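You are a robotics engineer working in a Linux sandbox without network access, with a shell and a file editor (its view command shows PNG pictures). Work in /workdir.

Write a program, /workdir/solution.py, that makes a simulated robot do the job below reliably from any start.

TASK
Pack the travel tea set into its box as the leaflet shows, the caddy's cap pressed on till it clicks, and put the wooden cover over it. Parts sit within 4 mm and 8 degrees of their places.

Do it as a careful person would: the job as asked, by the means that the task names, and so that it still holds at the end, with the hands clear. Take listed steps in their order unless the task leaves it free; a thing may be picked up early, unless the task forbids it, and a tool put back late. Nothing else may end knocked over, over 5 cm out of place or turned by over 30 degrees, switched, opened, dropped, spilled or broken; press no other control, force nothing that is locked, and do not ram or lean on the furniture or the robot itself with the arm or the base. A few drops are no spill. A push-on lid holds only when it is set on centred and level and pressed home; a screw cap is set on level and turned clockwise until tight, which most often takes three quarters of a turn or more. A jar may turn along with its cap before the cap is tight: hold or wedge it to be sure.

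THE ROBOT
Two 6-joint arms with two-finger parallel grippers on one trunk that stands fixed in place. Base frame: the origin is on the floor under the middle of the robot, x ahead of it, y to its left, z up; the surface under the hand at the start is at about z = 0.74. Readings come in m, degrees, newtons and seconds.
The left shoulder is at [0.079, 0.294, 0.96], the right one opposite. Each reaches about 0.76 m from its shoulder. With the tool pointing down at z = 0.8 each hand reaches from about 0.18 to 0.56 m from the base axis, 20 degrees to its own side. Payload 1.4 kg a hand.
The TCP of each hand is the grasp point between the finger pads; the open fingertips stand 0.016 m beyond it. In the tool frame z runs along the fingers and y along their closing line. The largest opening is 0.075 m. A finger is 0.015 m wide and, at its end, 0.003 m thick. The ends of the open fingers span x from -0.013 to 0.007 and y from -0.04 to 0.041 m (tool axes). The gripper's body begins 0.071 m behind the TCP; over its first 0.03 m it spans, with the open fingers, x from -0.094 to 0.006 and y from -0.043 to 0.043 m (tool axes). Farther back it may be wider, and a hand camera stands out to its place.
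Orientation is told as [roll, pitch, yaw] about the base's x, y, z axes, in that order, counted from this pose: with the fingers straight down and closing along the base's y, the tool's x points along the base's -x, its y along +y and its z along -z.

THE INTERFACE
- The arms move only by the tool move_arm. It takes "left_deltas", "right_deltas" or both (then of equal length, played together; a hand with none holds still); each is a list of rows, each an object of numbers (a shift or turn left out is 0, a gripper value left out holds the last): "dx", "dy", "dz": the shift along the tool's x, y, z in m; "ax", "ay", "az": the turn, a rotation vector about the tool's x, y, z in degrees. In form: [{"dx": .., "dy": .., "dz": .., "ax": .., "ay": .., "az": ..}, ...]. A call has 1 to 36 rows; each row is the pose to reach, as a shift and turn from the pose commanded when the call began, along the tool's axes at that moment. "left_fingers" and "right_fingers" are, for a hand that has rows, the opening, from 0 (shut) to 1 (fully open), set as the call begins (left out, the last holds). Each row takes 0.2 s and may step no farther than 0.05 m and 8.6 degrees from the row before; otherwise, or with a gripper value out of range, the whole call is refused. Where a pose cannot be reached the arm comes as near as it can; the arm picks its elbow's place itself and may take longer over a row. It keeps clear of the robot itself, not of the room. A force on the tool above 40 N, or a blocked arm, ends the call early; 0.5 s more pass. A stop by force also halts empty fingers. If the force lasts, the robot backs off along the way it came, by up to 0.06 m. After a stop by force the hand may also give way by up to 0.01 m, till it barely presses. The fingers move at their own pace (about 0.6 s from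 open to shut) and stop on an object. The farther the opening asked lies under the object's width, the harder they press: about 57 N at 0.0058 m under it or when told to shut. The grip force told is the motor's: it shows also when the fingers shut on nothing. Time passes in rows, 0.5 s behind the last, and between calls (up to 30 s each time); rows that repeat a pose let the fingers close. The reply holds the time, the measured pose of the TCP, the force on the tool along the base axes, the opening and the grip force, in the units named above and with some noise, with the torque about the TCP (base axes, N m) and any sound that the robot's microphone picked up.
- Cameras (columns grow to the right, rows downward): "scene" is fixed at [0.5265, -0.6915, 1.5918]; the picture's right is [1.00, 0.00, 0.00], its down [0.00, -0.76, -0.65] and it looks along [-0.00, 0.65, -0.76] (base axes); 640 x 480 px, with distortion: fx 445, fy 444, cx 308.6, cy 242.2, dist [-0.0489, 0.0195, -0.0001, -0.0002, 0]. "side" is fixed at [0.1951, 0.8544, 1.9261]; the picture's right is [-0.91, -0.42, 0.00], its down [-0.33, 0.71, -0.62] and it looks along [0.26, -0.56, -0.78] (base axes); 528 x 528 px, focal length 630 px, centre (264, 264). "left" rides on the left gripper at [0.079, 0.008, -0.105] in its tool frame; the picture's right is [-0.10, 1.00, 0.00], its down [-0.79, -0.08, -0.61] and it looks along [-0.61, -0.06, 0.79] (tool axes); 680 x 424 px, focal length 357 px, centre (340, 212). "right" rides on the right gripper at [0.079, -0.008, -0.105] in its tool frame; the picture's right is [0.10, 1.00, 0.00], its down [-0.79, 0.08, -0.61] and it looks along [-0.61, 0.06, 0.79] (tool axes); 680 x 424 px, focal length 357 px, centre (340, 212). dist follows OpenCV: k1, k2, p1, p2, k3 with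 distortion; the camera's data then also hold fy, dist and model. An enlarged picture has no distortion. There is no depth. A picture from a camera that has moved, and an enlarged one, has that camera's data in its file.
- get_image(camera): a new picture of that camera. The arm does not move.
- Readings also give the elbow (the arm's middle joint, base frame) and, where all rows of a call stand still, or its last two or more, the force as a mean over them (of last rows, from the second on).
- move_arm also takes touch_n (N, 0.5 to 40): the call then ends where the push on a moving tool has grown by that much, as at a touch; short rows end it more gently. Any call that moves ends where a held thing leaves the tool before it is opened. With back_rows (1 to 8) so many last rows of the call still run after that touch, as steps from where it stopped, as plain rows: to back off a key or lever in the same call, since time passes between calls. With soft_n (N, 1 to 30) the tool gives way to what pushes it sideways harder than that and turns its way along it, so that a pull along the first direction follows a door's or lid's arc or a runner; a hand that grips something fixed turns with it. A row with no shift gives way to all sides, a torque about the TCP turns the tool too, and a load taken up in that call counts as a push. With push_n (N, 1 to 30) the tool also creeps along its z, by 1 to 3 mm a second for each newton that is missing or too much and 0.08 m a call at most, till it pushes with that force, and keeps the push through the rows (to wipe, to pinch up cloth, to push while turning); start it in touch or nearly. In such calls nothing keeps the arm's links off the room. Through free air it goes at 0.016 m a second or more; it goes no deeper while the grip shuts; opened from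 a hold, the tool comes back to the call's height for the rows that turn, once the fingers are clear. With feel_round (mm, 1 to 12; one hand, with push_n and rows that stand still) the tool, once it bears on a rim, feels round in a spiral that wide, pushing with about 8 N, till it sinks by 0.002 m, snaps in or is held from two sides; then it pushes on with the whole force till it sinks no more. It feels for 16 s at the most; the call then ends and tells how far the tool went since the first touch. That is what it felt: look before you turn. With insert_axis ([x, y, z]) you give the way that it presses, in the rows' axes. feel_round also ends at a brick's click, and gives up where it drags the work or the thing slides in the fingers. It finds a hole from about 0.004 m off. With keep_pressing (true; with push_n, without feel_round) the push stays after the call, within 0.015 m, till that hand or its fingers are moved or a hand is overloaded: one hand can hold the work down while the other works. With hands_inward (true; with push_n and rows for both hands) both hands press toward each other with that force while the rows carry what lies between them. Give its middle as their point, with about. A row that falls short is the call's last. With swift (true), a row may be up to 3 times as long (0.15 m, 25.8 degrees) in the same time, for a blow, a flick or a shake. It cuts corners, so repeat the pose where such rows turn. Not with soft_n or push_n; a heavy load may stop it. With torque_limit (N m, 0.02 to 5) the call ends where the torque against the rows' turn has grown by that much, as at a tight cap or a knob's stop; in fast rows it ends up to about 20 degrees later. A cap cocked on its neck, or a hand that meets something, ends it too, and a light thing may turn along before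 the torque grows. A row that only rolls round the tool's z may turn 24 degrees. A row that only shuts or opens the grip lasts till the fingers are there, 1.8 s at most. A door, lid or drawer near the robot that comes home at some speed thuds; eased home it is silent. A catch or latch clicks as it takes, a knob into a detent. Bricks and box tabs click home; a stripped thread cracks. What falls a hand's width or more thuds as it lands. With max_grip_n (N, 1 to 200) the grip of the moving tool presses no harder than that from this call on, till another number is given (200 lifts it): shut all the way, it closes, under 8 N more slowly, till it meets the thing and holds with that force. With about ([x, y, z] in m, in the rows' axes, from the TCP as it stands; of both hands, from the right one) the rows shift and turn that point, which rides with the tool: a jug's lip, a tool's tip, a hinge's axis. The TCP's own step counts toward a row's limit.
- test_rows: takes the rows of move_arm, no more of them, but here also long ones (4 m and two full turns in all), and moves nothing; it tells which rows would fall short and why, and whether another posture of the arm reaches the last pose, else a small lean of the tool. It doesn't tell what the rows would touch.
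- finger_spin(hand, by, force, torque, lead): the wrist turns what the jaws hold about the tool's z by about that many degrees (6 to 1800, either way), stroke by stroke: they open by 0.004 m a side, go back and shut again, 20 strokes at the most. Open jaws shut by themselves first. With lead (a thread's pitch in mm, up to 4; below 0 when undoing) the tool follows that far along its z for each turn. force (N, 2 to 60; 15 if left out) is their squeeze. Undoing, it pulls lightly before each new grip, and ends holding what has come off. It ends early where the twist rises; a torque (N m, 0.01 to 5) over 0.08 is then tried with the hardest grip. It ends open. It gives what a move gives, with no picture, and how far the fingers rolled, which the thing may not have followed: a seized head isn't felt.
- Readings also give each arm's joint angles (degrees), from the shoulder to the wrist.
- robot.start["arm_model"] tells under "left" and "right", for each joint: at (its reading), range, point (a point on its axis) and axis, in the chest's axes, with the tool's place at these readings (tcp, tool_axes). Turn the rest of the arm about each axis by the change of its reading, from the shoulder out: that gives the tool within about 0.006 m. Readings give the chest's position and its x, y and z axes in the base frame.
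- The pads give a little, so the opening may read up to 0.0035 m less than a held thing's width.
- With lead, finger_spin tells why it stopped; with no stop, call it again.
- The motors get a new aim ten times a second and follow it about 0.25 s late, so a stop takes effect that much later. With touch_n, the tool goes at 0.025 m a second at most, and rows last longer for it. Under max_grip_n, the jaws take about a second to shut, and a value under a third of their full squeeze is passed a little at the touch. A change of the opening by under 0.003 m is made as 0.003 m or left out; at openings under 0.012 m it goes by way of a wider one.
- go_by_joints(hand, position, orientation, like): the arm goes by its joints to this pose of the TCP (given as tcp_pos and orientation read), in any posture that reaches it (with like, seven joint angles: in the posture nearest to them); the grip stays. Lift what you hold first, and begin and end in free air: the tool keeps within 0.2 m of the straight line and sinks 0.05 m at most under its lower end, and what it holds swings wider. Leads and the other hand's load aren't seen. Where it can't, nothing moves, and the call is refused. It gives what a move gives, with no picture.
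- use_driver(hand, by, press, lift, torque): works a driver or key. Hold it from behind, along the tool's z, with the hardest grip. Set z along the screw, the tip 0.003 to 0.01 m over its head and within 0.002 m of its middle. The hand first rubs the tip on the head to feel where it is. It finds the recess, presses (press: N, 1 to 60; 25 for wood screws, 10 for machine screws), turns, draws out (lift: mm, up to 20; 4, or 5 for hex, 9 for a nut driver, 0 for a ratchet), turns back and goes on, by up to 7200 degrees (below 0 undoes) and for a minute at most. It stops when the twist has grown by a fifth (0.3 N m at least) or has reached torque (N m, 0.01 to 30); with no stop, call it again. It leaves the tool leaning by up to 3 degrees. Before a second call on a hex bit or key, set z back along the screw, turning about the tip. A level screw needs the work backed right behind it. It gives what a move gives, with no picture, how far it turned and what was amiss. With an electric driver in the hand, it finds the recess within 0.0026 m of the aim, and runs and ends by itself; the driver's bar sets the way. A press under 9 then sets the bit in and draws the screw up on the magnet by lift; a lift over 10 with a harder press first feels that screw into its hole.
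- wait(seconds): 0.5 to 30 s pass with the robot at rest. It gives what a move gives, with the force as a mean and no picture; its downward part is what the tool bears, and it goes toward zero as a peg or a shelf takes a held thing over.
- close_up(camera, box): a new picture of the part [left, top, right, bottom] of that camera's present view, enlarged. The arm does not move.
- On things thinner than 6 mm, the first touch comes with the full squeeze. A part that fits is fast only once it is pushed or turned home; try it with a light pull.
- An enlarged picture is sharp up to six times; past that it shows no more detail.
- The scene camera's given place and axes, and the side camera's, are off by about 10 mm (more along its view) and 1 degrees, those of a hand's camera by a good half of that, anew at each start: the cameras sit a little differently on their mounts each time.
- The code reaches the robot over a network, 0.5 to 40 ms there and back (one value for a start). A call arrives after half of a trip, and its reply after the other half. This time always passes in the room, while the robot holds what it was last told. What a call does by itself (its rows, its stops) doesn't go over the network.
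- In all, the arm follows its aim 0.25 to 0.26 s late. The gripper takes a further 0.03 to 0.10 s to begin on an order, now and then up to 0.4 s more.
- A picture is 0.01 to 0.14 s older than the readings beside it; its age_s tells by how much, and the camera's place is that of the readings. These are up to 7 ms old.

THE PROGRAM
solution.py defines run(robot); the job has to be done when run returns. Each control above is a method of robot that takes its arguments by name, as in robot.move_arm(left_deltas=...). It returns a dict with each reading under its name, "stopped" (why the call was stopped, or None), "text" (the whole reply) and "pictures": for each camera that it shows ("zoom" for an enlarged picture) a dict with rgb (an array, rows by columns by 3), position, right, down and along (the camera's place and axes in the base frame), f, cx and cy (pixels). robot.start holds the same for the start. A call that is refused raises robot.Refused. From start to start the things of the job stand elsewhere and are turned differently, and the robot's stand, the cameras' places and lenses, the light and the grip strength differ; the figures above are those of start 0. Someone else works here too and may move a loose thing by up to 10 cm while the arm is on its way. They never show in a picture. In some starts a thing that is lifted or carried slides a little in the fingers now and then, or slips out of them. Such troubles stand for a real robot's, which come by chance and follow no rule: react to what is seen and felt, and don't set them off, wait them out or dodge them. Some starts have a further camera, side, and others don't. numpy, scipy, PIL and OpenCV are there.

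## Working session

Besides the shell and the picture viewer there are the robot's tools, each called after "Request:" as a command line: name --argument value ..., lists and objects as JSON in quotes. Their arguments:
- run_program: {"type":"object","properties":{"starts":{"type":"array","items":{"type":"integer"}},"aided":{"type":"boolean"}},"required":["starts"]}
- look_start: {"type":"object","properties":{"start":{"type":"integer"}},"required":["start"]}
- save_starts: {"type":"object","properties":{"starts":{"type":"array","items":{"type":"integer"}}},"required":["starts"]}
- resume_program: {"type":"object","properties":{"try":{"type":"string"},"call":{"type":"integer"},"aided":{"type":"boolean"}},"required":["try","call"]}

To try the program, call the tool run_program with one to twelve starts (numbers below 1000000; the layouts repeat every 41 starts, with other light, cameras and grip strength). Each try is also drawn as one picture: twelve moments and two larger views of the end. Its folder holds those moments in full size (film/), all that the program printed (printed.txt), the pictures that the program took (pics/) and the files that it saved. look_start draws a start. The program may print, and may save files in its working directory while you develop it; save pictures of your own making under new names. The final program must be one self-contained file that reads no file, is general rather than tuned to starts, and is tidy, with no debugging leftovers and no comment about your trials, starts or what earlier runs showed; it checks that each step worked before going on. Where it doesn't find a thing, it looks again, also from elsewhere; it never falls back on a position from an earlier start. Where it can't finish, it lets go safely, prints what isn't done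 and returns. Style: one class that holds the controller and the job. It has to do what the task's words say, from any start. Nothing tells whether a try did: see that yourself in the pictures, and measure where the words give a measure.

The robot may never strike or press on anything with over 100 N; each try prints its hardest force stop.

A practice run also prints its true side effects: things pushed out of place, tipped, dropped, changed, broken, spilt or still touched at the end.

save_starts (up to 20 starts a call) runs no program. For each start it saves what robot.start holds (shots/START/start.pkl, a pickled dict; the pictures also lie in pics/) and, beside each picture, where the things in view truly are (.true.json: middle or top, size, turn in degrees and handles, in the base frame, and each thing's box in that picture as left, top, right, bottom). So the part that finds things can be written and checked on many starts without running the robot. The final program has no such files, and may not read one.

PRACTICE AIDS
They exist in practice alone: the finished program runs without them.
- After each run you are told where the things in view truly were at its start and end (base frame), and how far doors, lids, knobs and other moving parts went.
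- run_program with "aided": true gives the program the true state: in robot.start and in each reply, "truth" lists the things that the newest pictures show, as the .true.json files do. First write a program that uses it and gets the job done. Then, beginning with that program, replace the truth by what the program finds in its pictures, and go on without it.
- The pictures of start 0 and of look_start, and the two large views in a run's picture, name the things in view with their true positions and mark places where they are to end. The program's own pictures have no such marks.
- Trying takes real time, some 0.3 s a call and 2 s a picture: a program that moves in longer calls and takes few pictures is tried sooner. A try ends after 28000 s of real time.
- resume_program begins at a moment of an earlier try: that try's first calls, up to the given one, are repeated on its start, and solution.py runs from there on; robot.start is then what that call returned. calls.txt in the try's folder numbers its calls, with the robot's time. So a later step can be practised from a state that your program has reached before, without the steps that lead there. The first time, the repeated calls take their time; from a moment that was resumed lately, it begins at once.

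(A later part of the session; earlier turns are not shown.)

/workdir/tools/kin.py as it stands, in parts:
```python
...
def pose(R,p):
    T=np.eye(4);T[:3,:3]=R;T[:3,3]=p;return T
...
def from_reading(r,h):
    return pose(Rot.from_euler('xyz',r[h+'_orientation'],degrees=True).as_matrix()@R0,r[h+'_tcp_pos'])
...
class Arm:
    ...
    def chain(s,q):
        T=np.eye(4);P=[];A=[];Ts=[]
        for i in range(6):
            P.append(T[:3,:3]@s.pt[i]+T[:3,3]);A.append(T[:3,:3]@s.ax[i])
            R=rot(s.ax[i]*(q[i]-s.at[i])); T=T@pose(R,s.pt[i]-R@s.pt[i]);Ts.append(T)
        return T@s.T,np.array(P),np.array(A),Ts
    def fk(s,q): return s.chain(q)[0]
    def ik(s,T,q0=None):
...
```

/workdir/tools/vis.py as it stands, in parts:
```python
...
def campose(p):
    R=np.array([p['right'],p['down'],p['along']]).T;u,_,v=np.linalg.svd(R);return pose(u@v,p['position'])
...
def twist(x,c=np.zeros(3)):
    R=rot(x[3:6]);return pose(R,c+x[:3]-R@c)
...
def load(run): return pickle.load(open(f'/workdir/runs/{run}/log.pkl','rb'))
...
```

View /workdir/view/m.png

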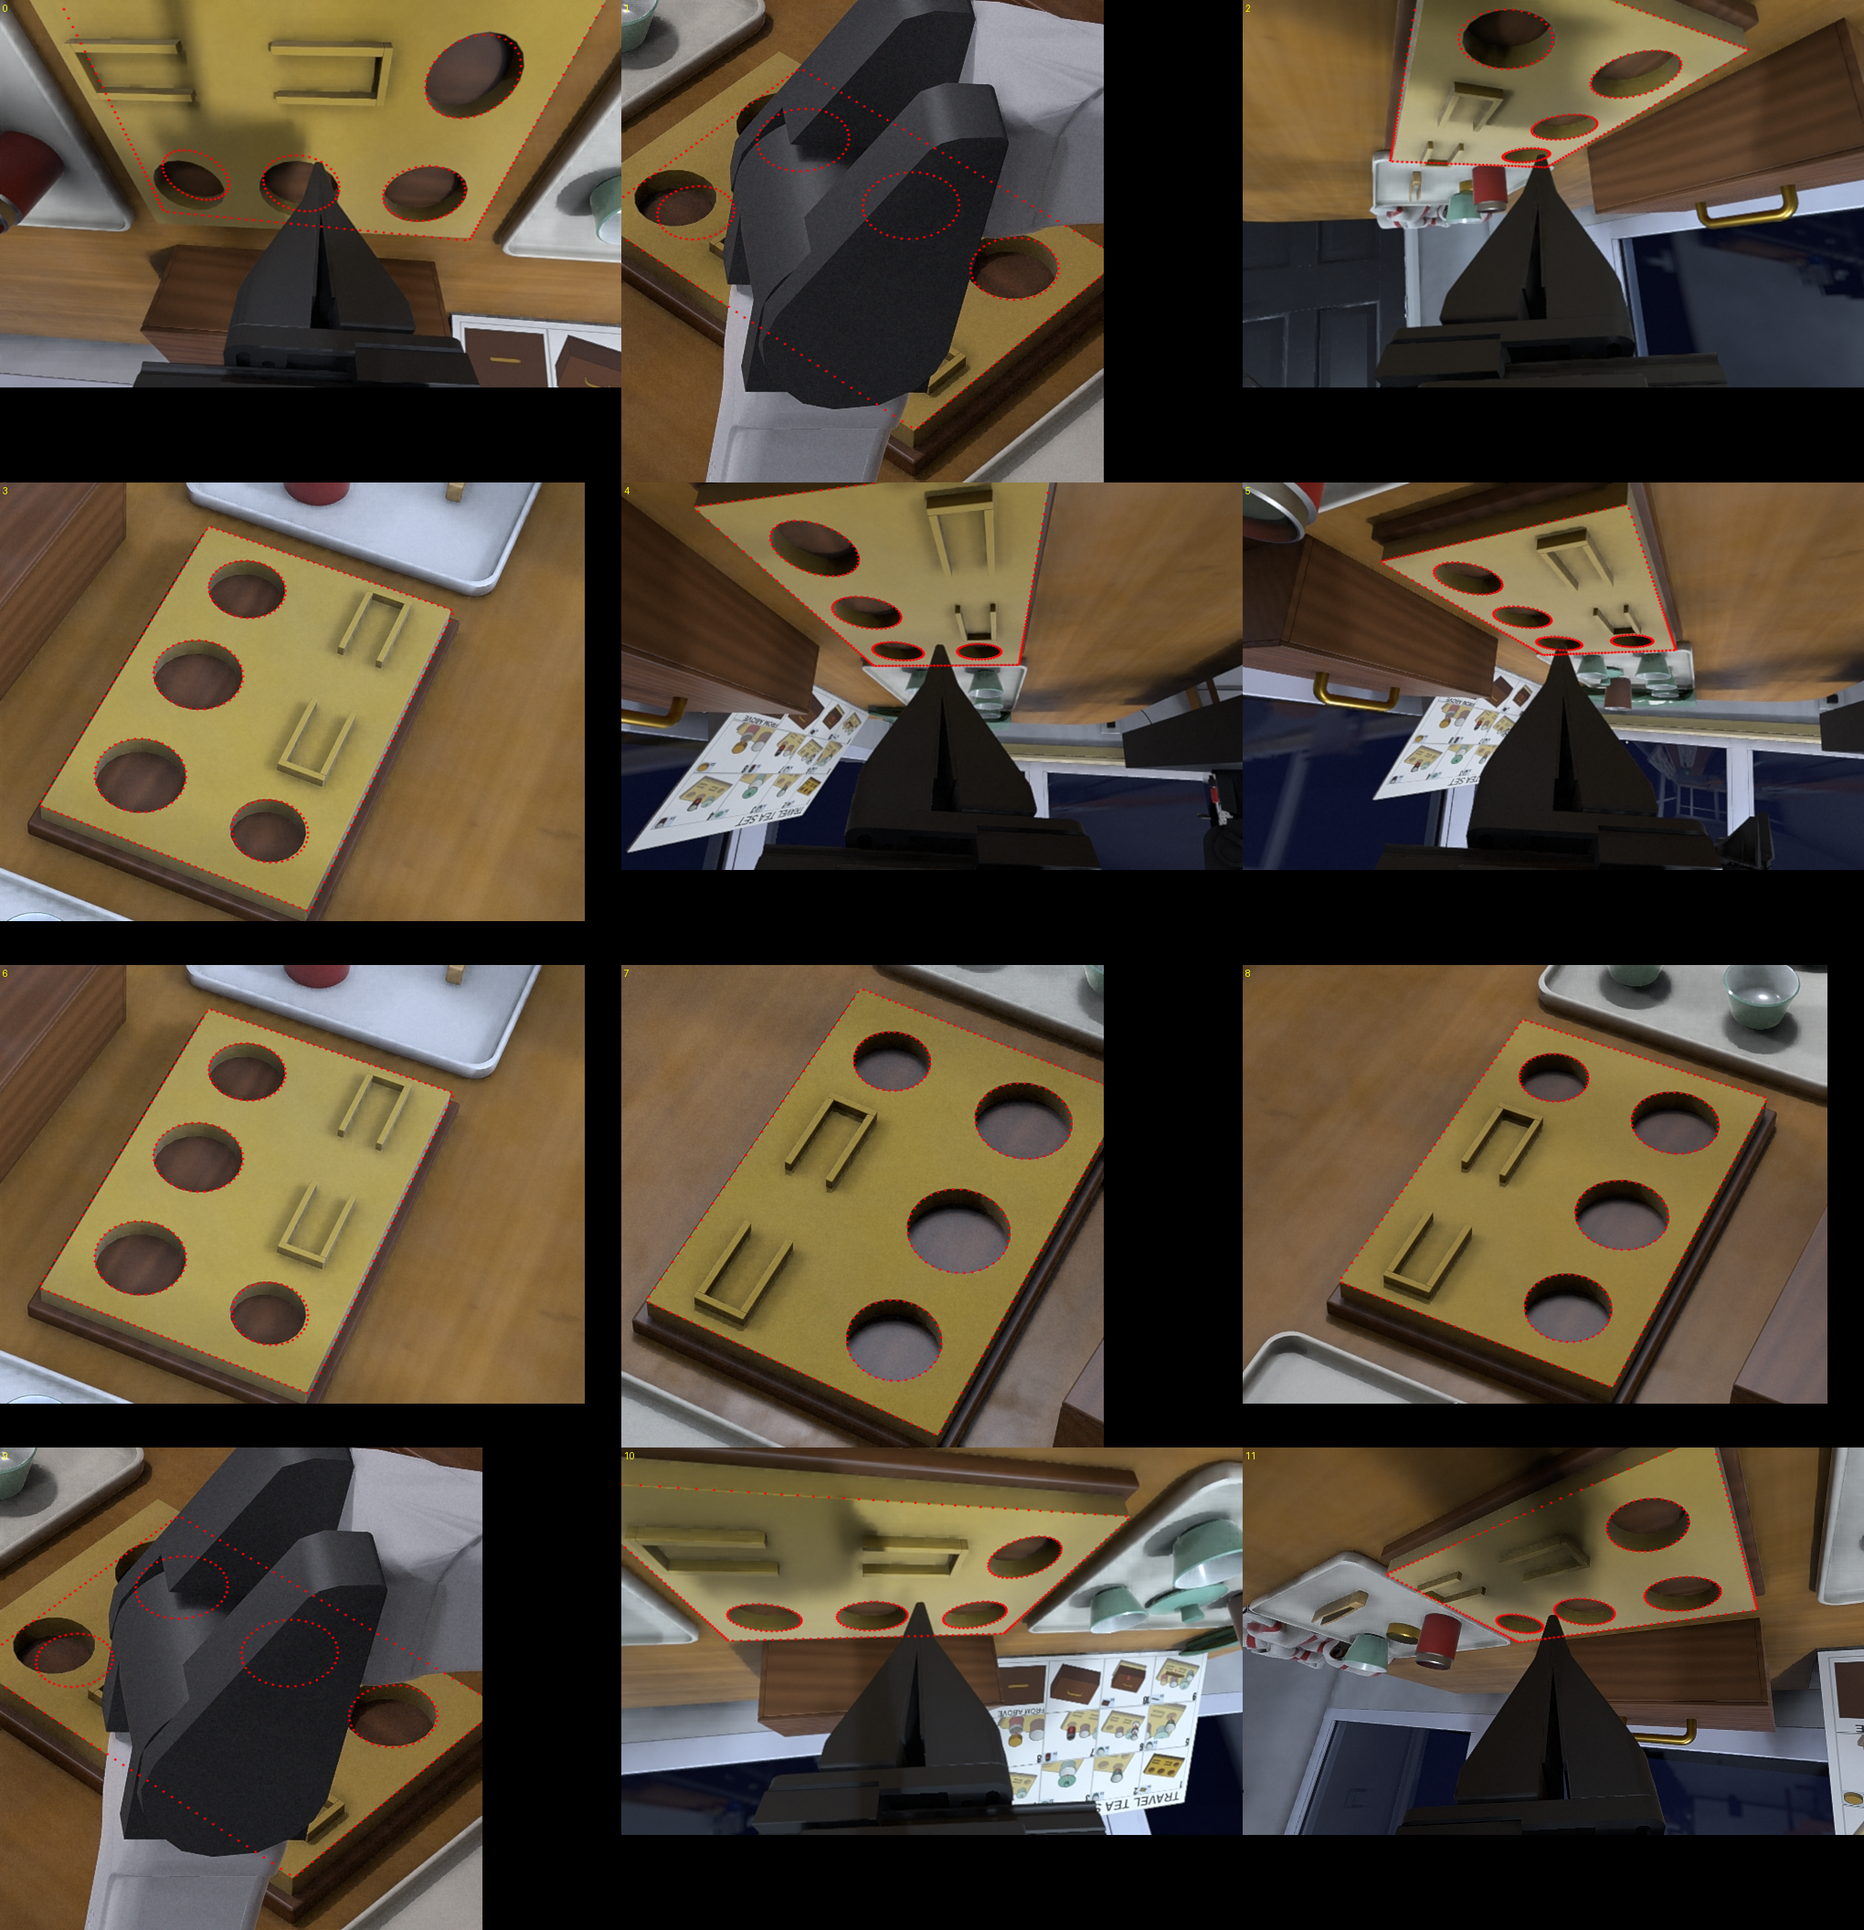

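```bash
cd /workdir && cat > tools/armfit.py <<'E'
from vis import *
g,V=pickle.load(open('boxfit.pkl','rb'))
def log6(T): return np.r_[T[:3,3]*1000,np.degrees(Rot.from_matrix(T[:3,:3]).as_rotvec())]
sets=[]
for run in ['005_start2','005_start14']:
    st=load(run)['start']
    for h in('left','right'):
        A=Arm(st,h);W=[v for v in V if v['run']==run and v['cam']==h and v['q']>0.85]
        M=np.linalg.inv(from_reading(st,h))@campose(st['pictures'][h])
        M=[np.linalg.inv(from_reading(v['read'],h))@campose(v['pic']) for v in W]
        M=pose(Rot.from_matrix([m[:3,:3] for m in M]).mean().as_matrix(),np.mean([m[:3,3] for m in M],0))
        qs=[];Cs=[]
        for v in W:
            T=campose(v['pic'])@np.linalg.inv(M);q,e=A.ik(T,np.radians(v['read'][h+'_joint angles'])[J]);qs.append(q)
            C=v['C'].copy();C[:3,3]=(C[:3,3]-[0,0,.025])*1.03+[0,0,.025];Cs.append(v['B']@C)
        sets.append((run,h,A,M,np.array(qs),Cs,W))
if __name__=='__main__':
  for run,h,A,M,qs,Cs,W in sets:
    print(run,h,M)
    for q,C,v in zip(qs,Cs,W):
        T=A.fk(q);Tt=C@np.linalg.inv(M);qt,e=A.ik(Tt,q);qc,_=A.ik(v['cmd'][h],q)
        print(np.round(np.degrees(q)),np.round((Tt[:3,3]-T[:3,3])*1000,1),np.round(np.degrees(Rot.from_matrix(Tt[:3,:3]@T[:3,:3].T).as_rotvec()),1),np.round(np.degrees(qt-q),1),np.round(np.degrees(q-qc),1),np.round((T[:3,3]-v['cmd'][h][:3,3])*1000,1))
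E
python3 tools/armfit.py
```

```text
005_start2 left [[-0.0996 -0.7871 -0.6088  0.0785]
 [ 0.995  -0.0787 -0.061   0.0075]
 [ 0.0001 -0.6118  0.791  -0.1056]
 [ 0.      0.      0.      1.    ]]
[ 34.  11. 109.  32.  83.   5.] [ 1.8  7.2 -1.4] [ 0.9 -0.8 -2.4] [-0.9 -0.3  0.5  0.1 -0.5 -3.5] [-0.  -0.6  0.4  0.5 -0.1  0.3] [-3.2  1.7  0.9]
[ 55.  47.  54.  65. 114.  59.] [-0.4  7.5 -3.9] [ 1.9  0.7 -2.3] [-0.4 -0.4  1.5 -0.3 -0.2 -3. ] [-0.1 -1.   0.8 -0.5 -0.4 -0.4] [-0.4  0.2  4.6]
[ 18.  31. 103.  16.  55. -45.] [3.8 4.5 0.1] [ 0.2 -1.8 -2. ] [-0.7  0.1 -0.1  0.3 -0.7 -3.4] [ 0.1 -0.7  0.6 -0.7  0.2  0.5] [ 0.2 -0.1  2.9]
[31. 63. 28. 73. 78. 13.] [ 4.1  8.9 -2.5] [ 0.2 -0.9 -2.3] [-0.9 -1.3  3.  -1.7 -0.3 -3.3] [-0.1 -0.2  0.1 -0.2 -0.2 -0.2] [1.2 0.1 1.3]
[40. 51. 42. 75. 92. 11.] [ 3.2  5.8 -2.6] [ 0.4  0.3 -2.6] [-0.7  0.2  0.3 -0.1 -0.5 -3.2] [-0.   0.5  0.   0.1 -0.2 -0. ] [-0.7  0.4 -3.8]
[ 56.  43.  75.  45. 127.  64.] [-1.6  9.  -4.1] [ 2.5  1.2 -2. ] [-0.4 -0.4  1.3 -0.1 -0.3 -3. ] [-0.1 -0.5 -0.1  0.1 -0.2 -0.3] [ 0.7 -0.5  4.1]
[ 21.  17. 110.  20.  70. -42.] [ 3.9  1.3 -1.9] [ 0.5 -1.4 -2.4] [-0.4  0.5 -0.  -0.5 -0.6 -3.1] [ 0.1  0.4  0.4 -0.5  0.1  0.2] [-0.8 -0.3 -3.9]
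[ 52.  59.  34.  79. 116.  74.] [-1.8  7.  -3.8] [ 1.6  1.1 -2.2] [-0.3 -1.2  3.  -1.1 -0.2 -2.8] [-0.1 -0.4 -0.2  0.  -0.2 -0.1] [ 0.6 -0.5  4. ]
[ 49.  54.  62.  50. 121.  64.] [-3.3  8.1 -4.4] [ 1.9  1.3 -2.3] [-0.3 -0.6  1.9 -0.5 -0.4 -3. ] [ 0.2  1.  -0.8  0.6 -0.4  0.3] [-2.3 -1.7 -5.8]
[ 39.  45.  61.  55.  92. -16.] [ 4.   4.7 -0.6] [ 1.  -0.  -2.6] [-0.5  0.5 -0.8  0.8 -0.2 -3.3] [ 0.2 -0.7  0.2 -0.4  0.2  0.2] [ 0.8 -1.9  5.2]
[ 49.  29. 108.   8. 114.  29.] [ 0.5 10.6 -3.3] [ 2.5  0.3 -2.4] [-0.9 -0.4  1.1 -0.2 -0.7 -3.8] [-0.2  0.8 -0.4  0.6 -0.3 -0.1] [-0.3  1.1 -5. ]
[ 67.  43.  73.  54. 130.  76.] [-0.7  7.9 -5.5] [ 2.8  1.1 -1.9] [-0.3  0.1  0.9  0.1 -0.3 -2.9] [-0.1 -0.9  0.7 -0.5 -0.3 -0.4] [-0.5  0.4  3.5]
[ 36.  44.  55.  68.  88. -35.] [ 5.   1.5 -1.1] [ 0.5 -0.2 -2.6] [-0.4  1.  -1.5  0.8 -0.2 -3. ] [-0.1 -0.9  0.8 -0.6 -0.1  0.1] [0.1 0.4 3.3]
[ 33.  16. 107.  25.  85.  -8.] [ 1.1  5.5 -1.2] [ 1.2 -0.7 -2.7] [-0.5 -0.2  0.4  0.2 -0.5 -3.5] [ 0.1  0.7 -0.5  0.5 -0.  -0.5] [-0.  -0.9 -2.8]
[ 44.  22. 114.   5.  98.  10.] [ 2.5  9.4 -2. ] [ 2.  -0.5 -2.5] [-1.  -0.3  0.6  0.2 -0.9 -3.9] [ 0.  -0.7 -0.1  0.3 -0.3 -0. ] [-0.  -1.4  5.1]
[ 47.  39.  70.  52. 106.  38.] [ 0.5  8.6 -2. ] [ 1.4  0.4 -2.4] [-0.6 -0.5  1.3 -0.3 -0.3 -3.3] [-0.1 -0.6  0.4 -0.2 -0.2  0. ] [-0.3  0.2  2.6]
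[ 46.  48.  48.  72. 104.  49.] [-1.8  6.1 -2.1] [ 1.1  0.5 -2.7] [-0.2 -0.8  1.9 -0.6 -0.2 -3.1] [ 0.2 -0.5  0.2 -0.   0.4 -0.2] [-0.9 -0.4  3.6]
[ 62.  52.  55.  70. 129.  81.] [-1.3  8.1 -4.6] [ 2.3  1.5 -1.7] [-0.4 -0.2  1.4 -0.1 -0.3 -2.7] [-0.1 -0.3 -0.4  0.5 -0.4 -0. ] [-0.1 -0.2  3.7]
[43. 46. 45. 77. 95. 26.] [ 1.3  5.7 -2.1] [ 0.7  0.1 -2.6] [-0.4 -0.5  1.3 -0.6 -0.1 -3.1] [ 0.  -0.7  0.  -0.1  0.2  0.3] [ 0.7 -0.3  5.2]
[ 55.  31.  88.  39. 112.  43.] [ 0.8  8.7 -4.1] [ 2.2  0.5 -2.4] [-0.6 -0.1  0.9  0.  -0.3 -3.3] [-0.2  0.8 -0.6  0.7 -0.6 -0.2] [-0.6  0.5 -3.7]
[ 20.  31.  77.  57.  67. -37.] [ 4.2  3.6 -1.2] [-0.3 -1.3 -2.2] [-0.6  0.1  0.1 -0.4 -0.6 -3. ] [ 0.2 -0.6  0.5 -0.5  0.5  0.5] [-0.2 -0.2  2.4]
[ 34.  45.  48.  75.  86. -16.] [4.4 3.7 0.2] [ 0.4 -0.  -2.7] [-0.5  1.  -1.8  1.2 -0.4 -3.2] [-0.1 -0.3 -0.2  0.1 -0.3 -0.1] [-0.1 -0.3  3.5]
[ 34.  34.  75.  49.  81. -21.] [ 3.4  4.3 -1. ] [ 0.8 -0.7 -2.6] [-0.4  0.2 -0.2  0.4 -0.1 -3.2] [-0.   0.7 -0.5  0.3  0.4  0.2] [ 1.   0.7 -3.5]
005_start2 right [[ 0.0957 -0.787  -0.6095  0.0792]
 [ 0.9954  0.0755  0.0587 -0.0072]
 [-0.0002 -0.6123  0.7906 -0.105 ]
 [ 0.      0.      0.      1.    ]]
[ 26.  35.  81.  45.  89. -30.] [-0.6  8.   4.5] [ 2.5 -3.6 -0.5] [ 0.7 -3.4  5.3 -6.2 -0.2  1.4] [-0.2 -0.4  0.   0.9 -0.1  0.3] [-2.6 -2.5  2.3]
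[ 25.  58.  41.  76.  88. -25.] [ 8.4 13.4 10.7] [ 3.7 -5.9 -0.2] [ 0.7 -6.3  9.1 -9.8 -0.7  1. ] [ 0.2  0.2 -0.8  0.6  0.3 -0.2] [-0.   0.7  2.2]
[ 17.  17. 121.  12.  69. -31.] [-1.9  6.1  9.2] [ 2.  -3.7  0.3] [ 0.7 -3.3  3.9 -5.1 -0.5  0.8] [0.3 0.6 0.6 0.5 0.5 0.2] [-6.7 -1.2 -7.8]
[ 23.  14. 114.  28.  83. -22.] [0.7 7.4 7.6] [ 2.7 -3.7  0.1] [ 0.6 -3.1  3.4 -4.9 -0.7  0.9] [-0.2  0.7  0.2 -0.  -0.2 -0.5] [-1.  -1.6 -5.2]
[ 23.  15. 121.  11.  83. -10.] [-0.5  8.1 10.9] [ 2.5 -3.7  0.5] [ 0.8 -3.1  3.2 -4.6 -0.5  0.8] [ 0.  -0.7 -0.2  0.6 -0.7 -0.6] [-0.2  1.6  4.9]
[ 40.  21.  86.  60. 102.  44.] [-0.6 11.   2.5] [ 3.8 -2.6 -0.2] [ 0.8 -2.7  3.5 -5.  -0.9  1.3] [-0.1 -0.6  0.7 -0.2 -0.3 -0.6] [-1.5 -1.6  1. ]
[ 49.  49.  64.  60. 125.  58.] [-2.4 10.  -0.7] [ 4.  -2.  -0.5] [ 0.6 -2.7  4.9 -5.7 -0.9  1.5] [-0.2 -0.9  0.9 -0.5 -0.6 -0.3] [-0.7 -0.9  2.5]
[  6.  17. 120.  12.  57. -43.] [-0.9  3.5 11.5] [ 1.4 -4.4  0.3] [ 0.2 -3.5  4.  -5.3 -0.8  0.5] [ 0.1 -0.5  0.6 -0.8  0.3  0.6] [0.3 0.  1.6]
[36. 30. 78. 60. 99. 37.] [0.2 9.7 2. ] [ 3.4 -2.9 -0.3] [ 0.6 -3.   4.4 -5.7 -0.8  1.2] [-0.1 -0.9  0.9 -0.5 -0.2 -0.5] [-1.1 -1.2  2.1]
[ 22.  31.  87.  46.  81. -25.] [0.2 9.2 4.3] [ 2.3 -3.7 -0.1] [ 0.9 -3.2  4.6 -5.9 -0.4  1.1] [ 0.2 -0.5 -0.1  0.   0.3  0.3] [0.6 1.  4. ]
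[ 42.  20.  94.  49. 108.  45.] [-1.5 10.3  3.1] [ 3.7 -2.3 -0.1] [ 0.8 -2.4  3.3 -4.7 -0.8  1.3] [-0.2  0.3  0.4 -0.2 -0.3 -0.5] [-0.7 -1.3 -4. ]
[31. 49. 65. 55. 92.  8.] [-0.3  9.3  0.9] [ 3.  -3.2 -0.1] [ 0.7 -3.6  6.5 -7.2 -0.7  1. ] [ 0.2 -0.7  0.3  0.2  0.4  0.2] [-1.4  0.2  4.3]
[31. 30. 90. 38. 99. 17.] [1.1 7.9 5.3] [ 3.1 -3.   0. ] [ 0.4 -2.7  3.8 -5.2 -0.9  0.8] [-0.2  0.5 -0.5  0.2 -0.4 -0.4] [ 1.  -0.3 -1.9]
[28. 63. 38. 74. 93. 23.] [13.3 14.8 15.5] [ 4.4 -6.2 -0.2] [ 0.4 -6.   7.7 -9.3 -0.8  0.7] [ 0.2  0.4 -0.6  1.1  0.2 -0.4] [-3.  -1.3 -0.4]
[30. 44. 76. 44. 96. 21.] [-6.7  2.4 -5.6] [ 2.3 -1.6 -0.2] [ 0.3 -3.   6.9 -6.4 -0.9  0.8] [-0.2  0.4  0.6 -0.6 -0.5  0.3] [-1.1 -0.7 -5.7]
[ 23.  59.  37.  82.  78. -30.] [ 8.2 12.4 10.9] [ 3.5 -6.5 -0.3] [  0.7  -7.9  11.9 -11.6  -0.6   1.1] [ 0.3  0.  -0.9  1.2  0.4  0.3] [-2.4  1.   3.9]
[ 19.  50.  45.  79.  80. -55.] [-2.3  8.2  0.5] [ 2.1 -3.9 -0.3] [ 0.8 -6.6 11.8 -9.7 -0.5  1.2] [ 0.2  1.3 -1.   0.5 -0.4  0.4] [-0.4  3.  -5.7]
[ 24.   6. 115.  32.  86.  -7.] [0.9 7.8 8.3] [ 2.7 -3.6  0.1] [ 0.7 -3.1  2.8 -4.3 -0.5  1. ] [-0.4  0.5 -0.5  0.4 -0.7 -0.7] [ 0.9 -1.  -0.9]
[ 40.  50.  55.  68. 113.  56.] [-0.2  8.3 -0.1] [ 3.7 -2.7 -0.4] [ 0.4 -4.   7.2 -7.3 -1.   1.1] [-0.1 -0.9  0.9 -0.4 -0.3 -0.6] [-0.7 -1.3  3.3]
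[ 34.  14. 113.  25.  95.   9.] [-1.2 11.3  8.1] [ 3.1 -3.1  0.2] [ 1.3 -2.6  2.7 -4.4 -0.1  1.3] [ 0.2  0.5 -0.1  0.1  0.2  0.3] [-1.   0.4 -3. ]
[ 45.  26.  95.  40. 113.  49.] [-1.5 10.3  4.5] [ 3.9 -2.3 -0. ] [ 0.7 -2.3  3.2 -4.8 -0.8  1.2] [-0.1 -0.9  1.1 -1.  -0.2 -0.4] [-0.6 -0.7  1.5]
[27. 28. 82. 55. 85. 30.] [1.3 8.1 4.5] [ 2.8 -3.6 -0.1] [ 0.6 -3.2  4.4 -5.8 -0.6  0.9] [ 0.1 -0.7  0.6 -0.4  0.4  0.4] [-0.6 -0.2  2. ]
[32. 30. 75. 62. 92. 10.] [0.3 9.9 1.4] [ 3.3 -3.2 -0.5] [ 0.7 -3.2  4.9 -6.1 -0.8  1.4] [-0.2 -0.2 -0.2  0.1 -0.3  0.4] [ 0.4 -0.   2.2]
[  9.  18. 100.  44.  69. -49.] [1.2 4.9 7.1] [ 1.6 -4.3 -0. ] [ 0.3 -3.7  4.3 -5.3 -0.7  0.7] [ 0.2  0.6 -0.3 -0.1  0.4  0.5] [ 1.3  0.8 -2.4]
005_start14 left [[-0.0977 -0.7862 -0.6102  0.079 ]
 [ 0.9952 -0.0776 -0.0593  0.0081]
 [-0.0007 -0.6131  0.79   -0.1057]
 [ 0.      0.      0.      1.    ]]
[ 31.  -3. 125.  31.  81.   2.] [-3.4 -3.1 -2.7] [-0.8 -1.3 -0.2] [ 0.9 -1.3  2.3 -2.7  0.4  0.6] [ 0.1 -0.2  0.5  0.2 -0.3  0. ] [-4.   0.5 -2. ]
[ 57.  29.  84.  54. 114.  61.] [-4.7 -5.7 -5.4] [-1.9 -0.1 -0.2] [ 0.6 -0.8  2.5 -3.1 -0.8  0.6] [-0.2 -0.6  0.5 -0.5 -0.3 -0.4] [0.7 0.4 2.2]
[ 13.  20. 119.  14.  53. -50.] [-1.1 -2.3 -0.4] [-0.4 -2.3  0.2] [ 0.5 -1.3  2.9 -4.3  0.4  0.6] [ 0.1 -0.6  0.7 -0.9  0.5  0.5] [-0.2  0.6  0.8]
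[29. 38. 73. 53. 78. 11.] [-2.7 -3.3 -4.1] [-0.9 -1.6 -0.1] [ 0.5 -1.9  4.2 -4.3  0.2  0.4] [ 0.1 -0.7  0.5 -0.2 -0.2 -0.1] [-1.  -0.6  2.9]
[39. 30. 78. 60. 92. 11.] [-4.2 -5.2 -5.7] [-1.2 -1.2 -0.2] [ 0.8 -1.6  3.8 -3.9 -0.   0.7] [-0.2  0.5 -0.1 -0.6 -0.5 -0. ] [ 2.  -1.9 -2.6]
[ 58.  28.  99.  37. 128.  66.] [-4.  -4.9 -5.6] [-1.9  0.1 -0.1] [ 0.4 -0.2  1.7 -2.5 -1.   0.8] [-0.3 -0.6  0.4 -0.2 -0.4 -0.4] [0.3 1.4 1.6]
[ 16.   4. 126.  19.  67. -47.] [ 1.1 -4.6 -2.7] [-0.8 -2.4 -0.1] [ 0.7 -0.8  2.8 -4.8  0.2  0.6] [ 0.2 -0.3  0.7 -0.9  0.4  0.2] [-0.5 -0.  -1.3]
[43. 51. 41. 80. 97. 44.] [-3.7 -5.3 -5.9] [-1.5 -0.9  0. ] [ 0.6 -3.   6.9 -5.4 -0.4  0.7] [-0.3 -0.3 -0.5  0.4 -0.5 -0.3] [0.6 0.9 4.7]
[ 54.  37.  75.  62. 116.  75.] [-4.2 -5.9 -6.9] [-1.9 -0.2  0.1] [ 0.6 -0.7  2.8 -3.3 -0.8  0.8] [-0.2  0.9 -0.4 -0.  -0.5 -0.5] [ 0.1 -0.4 -5.3]
[ 49.  47.  73.  48. 122.  65.] [-4.6 -5.9 -5.8] [-1.9 -0.4 -0.2] [ 0.6 -0.8  2.9 -3.4 -0.8  0.7] [ 0.2 -0.9  0.9  0.1 -0.5  0.1] [-4.4  0.   2.1]
[ 37.  34.  82.  49.  85. -18.] [-3.8 -4.1 -4.8] [-0.9 -1.6 -0.3] [ 0.8 -1.6  3.9 -4.2  0.4  0.5] [ 0.2  0.6  0.7 -0.6  0.5  0.4] [-1.5  0.7 -7. ]
[ 32.  39.  80.  44.  78. -36.] [-2.6 -3.4 -3.9] [-0.9 -1.9 -0.1] [ 0.7 -1.7  4.  -4.5  0.5  0.5] [ 0.1 -0.5  0.3  0.5  0.5  0.3] [-1.7  2.1  2.5]
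[ 37.  33. 101.  15.  95.  27.] [-2.4 -3.4 -2.4] [-1.2 -0.9 -0.4] [ 0.4 -0.5  2.1 -3.  -0.4  0.1] [-0.2  0.9 -0.4  0.4 -0.4 -0.3] [-0.5  1.1 -5.2]
[ 19.  19. 118.  12.  60. -40.] [-2.  -3.5 -1.1] [-0.5 -2.  -0.1] [ 0.7 -1.1  2.7 -4.   0.5  0.4] [ 0.1  0.9  0.  -0.9  0.4  0.2] [ 1.6 -0.3 -4.9]
[ 46.  45.  63.  61. 103.  51.] [-3.9 -5.1 -5.6] [-1.6 -0.6  0. ] [ 0.5 -1.4  3.8 -3.9 -0.6  0.7] [-0.2 -0.7  0.6 -0.3 -0.5 -0.2] [-0.4  0.7  2.7]
[ 46.  25.  91.  45. 101.  66.] [-4.  -7.  -2.8] [-1.5 -0.7 -0.4] [ 0.8 -0.6  2.  -2.8 -0.3  0.6] [-0.   0.6 -0.2  0.1  0.1 -0.1] [ 0.4  0.3 -3.9]
[ 45.  30.  89.  46. 108.  49.] [-5.3 -6.7 -4.7] [-1.8 -0.6 -0. ] [ 0.9 -0.9  2.6 -3.1 -0.5  1. ] [ 0.1 -0.8  0.4  0.2 -0.5  0.2] [-3.2 -0.4  3.3]
[ 44.  39.  67.  66. 100.  51.] [-4.9 -6.7 -5.5] [-1.6 -1.  -0.2] [ 0.9 -1.6  3.9 -4.  -0.4  0.7] [ 0.1 -0.8  0.5 -0.2  0.1 -0.3] [-1.1  0.6  3.6]
[ 35.  18. 119.  11.  85.  10.] [-3.5 -4.7 -2.2] [-0.9 -1.1 -0.3] [ 0.9 -0.5  1.9 -2.9  0.3  0.6] [ 0.1  0.6 -0.7  0.8  0.3  0.2] [-0.2 -0.2 -1.9]
[ 56.  15. 110.  33. 113.  44.] [-4.8 -6.2 -2.6] [-2.  -0.5 -0.3] [ 0.9 -0.7  2.  -2.9 -0.4  0.8] [-0.4 -0.4  0.6 -0.6 -0.5 -0.6] [0.7 1.5 0. ]
[ 44.  40.  76.  56. 103.  56.] [-5.2 -6.  -5. ] [-1.7 -0.8 -0.3] [ 0.8 -1.3  3.5 -3.8 -0.5  0.6] [ 0.1 -0.5  0.6 -0.4  0.3 -0.1] [-0.1  0.5  1.5]
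[ 32.  24. 114.  11.  76. -36.] [-2.4 -4.4 -1.9] [-0.8 -1.9 -0.1] [ 0.9 -0.7  2.6 -4.   0.6  0.5] [ 0.1  0.8 -0.2  0.2  0.4  0.3] [-0.9  1.3 -5.1]
[ 51.  40.  65.  66. 106.  62.] [-4.3 -5.9 -6.3] [-1.8 -0.5  0. ] [ 0.6 -1.3  3.6 -3.8 -0.6  0.8] [-0.2 -0.5  0.4 -0.3 -0.3 -0.2] [0.5 1.1 2.1]
[44. 18. 93. 54. 96. 20.] [-5.  -5.7 -5.3] [-1.2 -1.1 -0.2] [ 1.1 -1.3  3.  -3.4  0.2  0.9] [ 0.   0.5 -0.4  0.5  0.1  0.2] [-0.   0.2 -1.5]
005_start14 right [[ 0.0976 -0.7861 -0.6104  0.0793]
 [ 0.9952  0.0772  0.0598 -0.0082]
 [ 0.0002 -0.6133  0.7899 -0.105 ]
 [ 0.      0.      0.      1.    ]]
[ 56.  30.  73.  72. 111.  43.] [  2.5 -14.9  -1.8] [-3.5  3.4  3.7] [-1.6  1.3 -1.3  2.9 -1.1 -5.6] [-0.2 -0.4 -0.1 -0.1 -0.3 -0. ] [1.2 0.4 2.7]
[ 35.  12. 127.   8.  91.   1.] [  0.6 -12.4  -8.3] [-3.6  1.8  4.1] [-1.5  1.9 -1.5  3.2 -1.2 -5.8] [ 0.4  0.8 -0.3  0.   0.5  0.4] [-1.1  1.3 -3.8]
[ 51.  22.  85.  63. 105.  55.] [ -0.8 -13.9  -3.5] [-3.2  2.9  4.1] [-1.3  1.2 -1.1  2.8 -1.  -5.5] [-0.3 -0.4  0.1 -0.2 -0.2 -0.1] [ 1.3 -0.9  1.8]
[ 57.  54.  55.  70. 126.  69.] [  1.  -15.1  -4.7] [-4.4  4.4  3. ] [-1.4  2.  -2.5  3.5 -1.2 -5.3] [-0.4 -1.6  1.6 -1.  -0.5 -0.3] [ 1.4 -2.   4.9]
[ 16.  10. 132.   3.  62. -33.] [ 4.5 -7.2 -8.1] [-2.1  0.   3.1] [-1.1  2.5 -2.1  2.7 -0.6 -5.2] [ 0.4  0.3  0.3 -0.6  0.4  0.4] [-1.3  1.5 -2.7]
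[ 45.  29.  79.  62. 100.  46.] [ -1.  -14.1  -2.7] [-2.6  3.1  4.3] [-1.4  1.3 -1.4  3.1 -1.1 -5.6] [-0.4 -0.6  0.2 -0.1 -0.3 -0.4] [ 1.  -2.1  3. ]
[ 32.  27.  95.  42.  84. -16.] [  2.3 -11.2  -3.9] [-2.2  2.   4.2] [-1.2  2.1 -2.6  3.9 -0.5 -5.5] [ 0.   0.3 -0.2 -0.   0.  -0.1] [ 0.4  0.4 -1.4]
[ 53.  21.  91.  54. 111.  56.] [ -1.3 -14.2  -5.4] [-4.   3.1  4.2] [-1.3  1.3 -1.   2.8 -1.2 -5.7] [-0.3 -0.4  0.5 -0.5 -0.4 -0.2] [ 0.8 -1.2  0.2]
[39. 46. 70. 52. 94. 16.] [  0.2 -13.4  -2.1] [-2.4  2.8  4.3] [-1.1  2.  -3.   4.4 -0.8 -5.4] [ 0.2 -0.4 -0.1  0.   0.3  0.2] [0.6 1.7 4. ]
[ 40.  28.  93.  38. 103.  26.] [  0.  -14.4  -4.9] [-3.3  3.2  4.3] [-1.5  1.8 -2.1  3.7 -1.3 -5.7] [-0.5  0.6 -0.1  0.1 -0.4 -0.3] [ 1.2 -2.9 -3.8]
[36. 55. 53. 66. 93. 31.] [ -2.  -13.   -1.6] [-1.8  3.2  4.4] [-1.   2.5 -3.9  4.8 -0.8 -5.3] [ 0.1 -1.3  1.7 -1.3  0.4 -0.2] [0.4 0.4 2.9]
[35. 52. 45. 81. 90. -4.] [  1.9 -11.3  -1. ] [-1.4  2.9  4.2] [-1.   3.6 -5.9  5.5 -0.5 -5.3] [ 0.1  0.4  0.5 -0.3  0.3  0.2] [-0.9 -0.2 -5.5]
[ 39.  43.  76.  46. 100.  29.] [ -0.7 -15.5  -4.3] [-2.8  3.3  4.2] [-1.4  1.8 -2.4  4.  -1.1 -5.5] [-0.3  1.1 -0.5  0.3 -0.5 -0.5] [ 0.4 -1.9 -6.5]
[ 27.  40.  75.  53.  78. -45.] [ 4.8 -8.9 -2.6] [-1.6  1.7  4. ] [-1.   3.  -4.7  5.1 -0.3 -5.1] [ 0.1 -0.6  0.3 -0.5  0.1  0.2] [0.9 1.1 3.1]
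[ 21.  21. 113.  19.  62. -44.] [ 3.8 -8.3 -7.5] [-1.8  0.3  3.6] [-1.1  2.4 -2.6  3.8 -0.5 -5.6] [ 0.2  0.7 -0.3  0.3  0.3 -0.4] [-0.6  0.4 -4. ]
[ 40.  58.  43.  79.  99. -29.] [  6.2 -13.3  -1.2] [-1.9  3.7  3.9] [-1.6  4.4 -7.7  6.5 -0.8 -5.5] [-0.3 -0.9  1.2 -0.7 -0.3 -0.3] [ 0.7 -2.   1.7]
[ 30.  30. 103.  21.  75. -29.] [  3.7 -11.2  -7. ] [-2.4  1.1  4. ] [-1.3  2.2 -2.8  4.3 -0.8 -5.7] [ 0.3  0.6 -0.2  0.2  0.6 -0.1] [-0.5 -0.2 -3.9]
[33. 57. 50. 66. 93. 27.] [ -1.4 -14.1  -1. ] [-1.5  3.1  4. ] [-1.2  2.5 -4.3  5.  -0.8 -5.2] [-0.3 -0.9  0.8 -0.7 -0.4 -0.3] [ 1.9 -0.5  3.7]
[37. 42. 75. 50. 91. 39.] [ -1.6 -14.9  -4.2] [-2.2  2.7  4.2] [-1.3  1.8 -2.4  4.1 -0.9 -5.4] [-0.4  1.1 -0.6  0.3  0.1 -0.3] [ 2.1 -3.  -5.6]
[33. 44. 57. 73. 90. -3.] [  0.5 -10.3  -0.9] [-1.5  2.8  4.1] [-0.9  2.7 -4.2  4.7 -0.6 -5. ] [ 0.2 -0.7  0.3 -0.4  0.   0.4] [-0.3  1.8  3.5]
[ 27.  13. 116.  26.  78. -25.] [  1.6 -10.2  -6.2] [-2.3  1.5  4. ] [-1.3  2.1 -2.   3.4 -0.7 -5.5] [ 0.1  0.9 -0.7  0.5  0.2  0.3] [ 0.9  0.4 -2.3]
[ 44.  29. 103.  23. 111.  44.] [ -1.3 -14.8  -8.1] [-4.1  3.3  4. ] [-1.5  1.5 -1.5  3.2 -1.5 -5.6] [-0.4 -0.8  0.4 -0.2 -0.2 -0.4] [ 1.4 -2.   3.7]
[35. 57. 49. 69. 92. 22.] [ -1.1 -12.7  -1.4] [-1.4  2.9  4.2] [-1.   2.5 -4.   4.6 -0.7 -5.2] [ 0.1 -0.9  0.6 -0.2  0.2  0.3] [0.  0.4 5. ]
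```

```bash
cd /workdir && cat > tools/armfit2.py <<'E'
from armfit import *
# link masses (guess) at rough centres
def torques(A,q):
    T,P,Ax,Ts=A.chain(q)
    pts=[(0.5*(P[1]+P[2]),1.2,1),(0.5*(P[2]+P[3]),1.0,2),(0.5*(P[3]+P[4]),0.45,3),(0.5*(P[4]+P[5]),0.4,4),(tf(T,np.array([-0.04,0,-0.09])),0.7,5)]
    tau=np.zeros(6)
    for c,m,l in pts:
        for j in range(l+1): tau[j]+=np.cross(c-P[j],[0,0,-9.81*m])@Ax[j]
    return tau
def fit(s,use,verbose=False):
    run,h,A,M,qs,Cs,W=s
    keep=[i for i,v in enumerate(W) if v['q']>0.925]
    tau=np.array([torques(A,q) for q in qs]); lag=np.array([A.ik(v['cmd'][h],q)[0]-q for q,v in zip(qs,W)])
    def res(x):
        out=[]
        for i in keep:
            q=qs[i]+x[:6]
            if 'comp' in use:q=q+x[18:24]*tau[i]*0.01
            if 'lag' in use:q=q+x[24:30]*lag[i]
            if 'sgn' in use:q=q+x[30:36]*np.tanh(tau[i]/0.1)*0.01
            if 'gain' in use:q=q+x[36:42]*(qs[i]-qs.mean(0))*0.1
            C=twist(x[12:18],W[0]['B'][:3,3])@A.fk(q)@twist(x[6:12])@M
            E=Cs[i]@np.linalg.inv(C); tcp=tf(C@np.linalg.inv(M),np.zeros(3))
            out.append(np.r_[(tf(E,tcp)-tcp)*1000,np.degrees(Rot.from_matrix(E[:3,:3]).as_rotvec())*2.5])
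        return np.array(out)
    sig=np.r_[[0.05]*6,[0.01]*3,[0.05]*3,[0.0005,0.0005,0.003,1e-4,1e-4,0.005],[2]*6,[1]*6,[1]*6,[1]*6]
    r=least_squares(lambda x:np.r_[res(x).ravel(),0.4*x/sig],np.zeros(42),x_scale=sig,loss='soft_l1');x=r.x;e=res(x)
    print(run,h,use,'rms mm',np.round(np.sqrt((e[:,:3]**2).mean(0)),2),'deg',np.round(np.sqrt((e[:,3:]**2).mean(0))/2.5,2))
    if verbose:print('   off',np.round(np.degrees(x[:6]),2),'tool',np.round(x[6:9]*1000,1),np.round(np.degrees(x[9:12]),2),'box',np.round(x[12:15]*1000,1),'\n   comp',np.round(x[18:24],2),'lag',np.round(x[24:30],2),'sgn',np.round(x[30:36],2),'gain',np.round(x[36:42],2))
    return e
if __name__=='__main__':
  for s in sets:
    fit(s,[],True);fit(s,['comp'],True);fit(s,['lag']);fit(s,['comp','lag'],True);e=fit(s,['comp','lag','sgn','gain'],True)
  print(np.array([torques(s[2],q) for q in s[4]]))
E
python3 tools/armfit2.py
```

```text
005_start2 left [] rms mm [0.82 0.83 1.22] deg [0.18 0.16 0.14]
   off [-0.41  0.38  0.7  -0.51 -0.77 -1.8 ] tool [-0.7  4.7 -1.2] [-0.37 -0.25  1.48] box [-0.2  0.1  2.6] 
   comp [0. 0. 0. 0. 0. 0.] lag [0. 0. 0. 0. 0. 0.] sgn [0. 0. 0. 0. 0. 0.] gain [0. 0. 0. 0. 0. 0.]
005_start2 left ['comp'] rms mm [0.85 0.76 1.17] deg [0.19 0.15 0.14]
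   off [-0.39 -0.43  1.46 -0.49 -0.77 -1.8 ] tool [-0.8  4.9 -1. ] [-0.38 -0.31  1.47] box [ 0.2 -0.2  0.4] 
   comp [-0.    0.09 -0.3   1.21  0.44  0.01] lag [0. 0. 0. 0. 0. 0.] sgn [0. 0. 0. 0. 0. 0.] gain [0. 0. 0. 0. 0. 0.]
005_start2 left ['lag'] rms mm [0.64 0.77 1.16] deg [0.18 0.15 0.13]
005_start2 left ['comp', 'lag'] rms mm [0.65 0.74 1.12] deg [0.19 0.14 0.13]
   off [-0.41 -0.24  1.35 -0.38 -0.72 -1.78] tool [-0.7  4.6 -1.4] [-0.34 -0.29  1.47] box [-0.  -0.   0.5] 
   comp [-0.    0.08 -0.29  0.8   0.64  0.03] lag [-0.63 -0.04  0.01 -0.13  0.08 -0.17] sgn [0. 0. 0. 0. 0. 0.] gain [0. 0. 0. 0. 0. 0.]
005_start2 left ['comp', 'lag', 'sgn', 'gain'] rms mm [0.64 0.74 1.1 ] deg [0.17 0.13 0.13]
   off [-0.38 -0.78  0.39  0.16 -0.66 -1.77] tool [-0.7  4.8 -1. ] [-0.3  -0.27  1.46] box [-0.3  0.2 -0.2] 
   comp [ 0.    0.19 -0.11  0.06  0.71  0.04] lag [-0.62 -0.01  0.04 -0.1   0.08 -0.2 ] sgn [ 0.   -0.05  0.03  0.07  0.05  0.11] gain [ 0.    0.01  0.07 -0.    0.01  0.01]
005_start2 right [] rms mm [3.27 2.11 4.9 ] deg [0.45 0.99 0.14]
   off [-0.24 -0.62  1.77 -5.61 -1.29  0.09] tool [-1.6 -0.3  2.2] [0.28 0.06 0.11] box [-13.5  -0.8   5.8] 
   comp [0. 0. 0. 0. 0. 0.] lag [0. 0. 0. 0. 0. 0.] sgn [0. 0. 0. 0. 0. 0.] gain [0. 0. 0. 0. 0. 0.]
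005_start2 right ['comp'] rms mm [3.13 2.09 5.05] deg [0.44 0.97 0.16]
   off [-0.09 -2.13 -0.   -5.53 -1.27  0.1 ] tool [-1.3 -0.2  1.6] [ 0.27 -0.06  0.12] box [-10.5  -0.7   2.4] 
   comp [0.   0.17 0.6  1.49 1.09 0.15] lag [0. 0. 0. 0. 0. 0.] sgn [0. 0. 0. 0. 0. 0.] gain [0. 0. 0. 0. 0. 0.]
005_start2 right ['lag'] rms mm [2.98 1.49 4.34] deg [0.37 0.82 0.11]
005_start2 right ['comp', 'lag'] rms mm [2.75 1.52 4.06] deg [0.31 0.65 0.13]
   off [-0.26 -2.64 -6.58 -5.14 -0.93  0.13] tool [-0.8  2.7  0.8] [-0.19 -0.04 -0.03] box [-10.6  -0.7  -2. ] 
   comp [-0.    0.26  2.37  3.15  1.01  0.07] lag [-0.48 -0.23 -0.79  0.19 -0.06 -0.01] sgn [0. 0. 0. 0. 0. 0.] gain [0. 0. 0. 0. 0. 0.]
005_start2 right ['comp', 'lag', 'sgn', 'gain'] rms mm [2.18 1.48 2.51] deg [0.26 0.45 0.11]
   off [  0.17 -24.39   5.57  -3.57  -1.02   0.13] tool [-0.4  2.6 -6.2] [-0.04 -0.08 -0.03] box [ -1.6  -0.4 -23.1] 
   comp [ 0.    3.86 -1.7   5.39  0.42 -0.05] lag [-0.64 -0.33 -0.63  0.39 -0.17 -0.12] sgn [-0.   -0.49  0.31  0.45  0.16 -0.13] gain [-0.06 -2.56 -0.38 -0.32 -0.01 -0.01]
005_start14 left [] rms mm [0.72 0.85 0.65] deg [0.15 0.14 0.12]
   off [-0.02 -0.1   0.53 -2.64 -0.59 -0.06] tool [2.4 0.2 5. ] [-0.45  0.47  0.05] box [-8.6  1.6  0.9] 
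   comp [0. 0. 0. 0. 0. 0.] lag [0. 0. 0. 0. 0. 0.] sgn [0. 0. 0. 0. 0. 0.] gain [0. 0. 0. 0. 0. 0.]
005_start14 left ['comp'] rms mm [0.72 0.86 0.64] deg [0.16 0.17 0.11]
   off [ 0.21 -1.57  0.91 -2.33 -0.54 -0.04] tool [2.4 0.1 5.1] [-0.34  0.22  0.03] box [-4.9  1.2 -1. ] 
   comp [0.   0.15 0.03 0.25 2.4  0.15] lag [0. 0. 0. 0. 0. 0.] sgn [0. 0. 0. 0. 0. 0.] gain [0. 0. 0. 0. 0. 0.]
005_start14 left ['lag'] rms mm [0.58 0.74 0.63] deg [0.14 0.12 0.12]
005_start14 left ['comp', 'lag'] rms mm [0.57 0.74 0.61] deg [0.15 0.16 0.1 ]
   off [ 0.17 -1.12  0.75 -2.4  -0.51 -0.02] tool [2.5 0.  5. ] [-0.32  0.21  0.02] box [-5.7  1.3  0.5] 
   comp [-0.    0.11  0.07 -0.13  2.67  0.16] lag [-0.42 -0.04 -0.02 -0.14  0.   -0.11] sgn [0. 0. 0. 0. 0. 0.] gain [0. 0. 0. 0. 0. 0.]
005_start14 left ['comp', 'lag', 'sgn', 'gain'] rms mm [0.58 0.68 0.61] deg [0.16 0.18 0.1 ]
   off [ 0.33 -1.36  1.78 -2.07 -0.57 -0.03] tool [ 1.9 -0.2  5.4] [-0.32  0.02  0.04] box [-2.8  1.  -1.6] 
   comp [ 0.    0.03 -0.12  0.24  1.62  0.24] lag [-0.54 -0.05 -0.06 -0.15 -0.07 -0.26] sgn [ 0.   -0.09  0.12 -0.13  0.48  0.62] gain [ 0.11  0.02 -0.11 -0.1   0.04  0.05]
005_start14 right [] rms mm [0.58 0.92 0.75] deg [0.11 0.16 0.15]
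   off [-0.6   0.24  0.11  2.61 -0.8  -2.62] tool [ 2.  -4.  -0.8] [ 0.08  0.44 -2.32] box [ 8.2  1.4 -1.4] 
   comp [0. 0. 0. 0. 0. 0.] lag [0. 0. 0. 0. 0. 0.] sgn [0. 0. 0. 0. 0. 0.] gain [0. 0. 0. 0. 0. 0.]
005_start14 right ['comp'] rms mm [0.57 0.9  0.7 ] deg [0.12 0.15 0.14]
   off [-0.72  1.03  0.78  2.53 -0.86 -2.59] tool [ 2.  -4.1  1.1] [ 0.17  0.42 -2.3 ] box [6.1 1.2 0.7] 
   comp [ 0.   -0.07 -0.41  1.    0.53  0.14] lag [0. 0. 0. 0. 0. 0.] sgn [0. 0. 0. 0. 0. 0.] gain [0. 0. 0. 0. 0. 0.]
005_start14 right ['lag'] rms mm [0.42 0.58 0.63] deg [0.1  0.13 0.14]
005_start14 right ['comp', 'lag'] rms mm [0.48 0.55 0.6 ] deg [0.12 0.14 0.14]
   off [-0.63  1.27  0.19  2.65 -0.83 -2.55] tool [ 2.4 -4.2 -1.2] [ 0.14  0.38 -2.25] box [ 6.5  1.2 -0.7] 
   comp [ 0.   -0.08 -0.26  0.58  0.02  0.09] lag [-0.56 -0.03 -0.07 -0.13 -0.37 -0.47] sgn [0. 0. 0. 0. 0. 0.] gain [0. 0. 0. 0. 0. 0.]
005_start14 right ['comp', 'lag', 'sgn', 'gain'] rms mm [0.47 0.54 0.58] deg [0.12 0.17 0.14]
   off [-0.72  3.46 -1.79  2.57 -0.79 -2.57] tool [ 2.6 -4.3 -3. ] [ 0.12  0.48 -2.26] box [ 4.8  1.1 -1.1] 
   comp [ 0.   -0.41  0.28  0.11  0.16 -0.02] lag [-0.56 -0.03 -0.05 -0.11 -0.33 -0.4 ] sgn [ 0.    0.22 -0.12  0.09  0.1  -0.04] gain [-0.09  0.2   0.03  0.02  0.04 -0.04]
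[[ 0.      9.4683  5.3471  0.2748 -0.1913  0.0053]
 [ 0.      6.8359  5.114   0.9572 -0.0073 -0.0002]
 [ 0.      8.5116  5.4903  0.4226 -0.1249 -0.0004]
 [ 0.     11.8225  5.26    0.2033 -0.327   0.0047]
 [ 0.      6.4091  4.9788  0.9764  0.2149 -0.0004]
 [ 0.      9.4429  5.4743  0.4164 -0.0843 -0.0003]
 [ 0.      9.091   5.4196  0.5826  0.0542 -0.0007]
 [ 0.      8.4451  5.5371  0.5179 -0.1849 -0.0004]
 [ 0.     11.2523  5.4088  0.4511 -0.028  -0.0001]
 [ 0.      9.3693  5.4809  0.657  -0.1103  0.0007]
 [ 0.     12.0405  5.3635  0.3025 -0.021  -0.0001]
 [ 0.     11.6277  5.2335  0.2032 -0.0019  0.0001]
 [ 0.     11.0201  5.4039  0.5239 -0.0863  0.0006]
 [ 0.     10.697   5.4499  0.4735  0.1022  0.0001]
 [ 0.      8.1045  5.1359  0.7829  0.2382 -0.0004]
 [ 0.     12.1277  5.2256  0.1624 -0.1031  0.0039]
 [ 0.      9.2965  5.2256  0.8007  0.1292 -0.0001]
 [ 0.     12.2417  5.3793  0.3164 -0.0139 -0.0004]
 [ 0.     10.8955  5.4068  0.4837  0.0108 -0.0037]
 [ 0.     11.0166  5.3589  0.293   0.0021 -0.    ]
 [ 0.      7.1911  5.3286  0.7635  0.1061 -0.0003]
 [ 0.      9.2073  5.2363  0.7676 -0.1747 -0.0019]
 [ 0.     12.195   5.3166  0.2494 -0.0065 -0.    ]]
```

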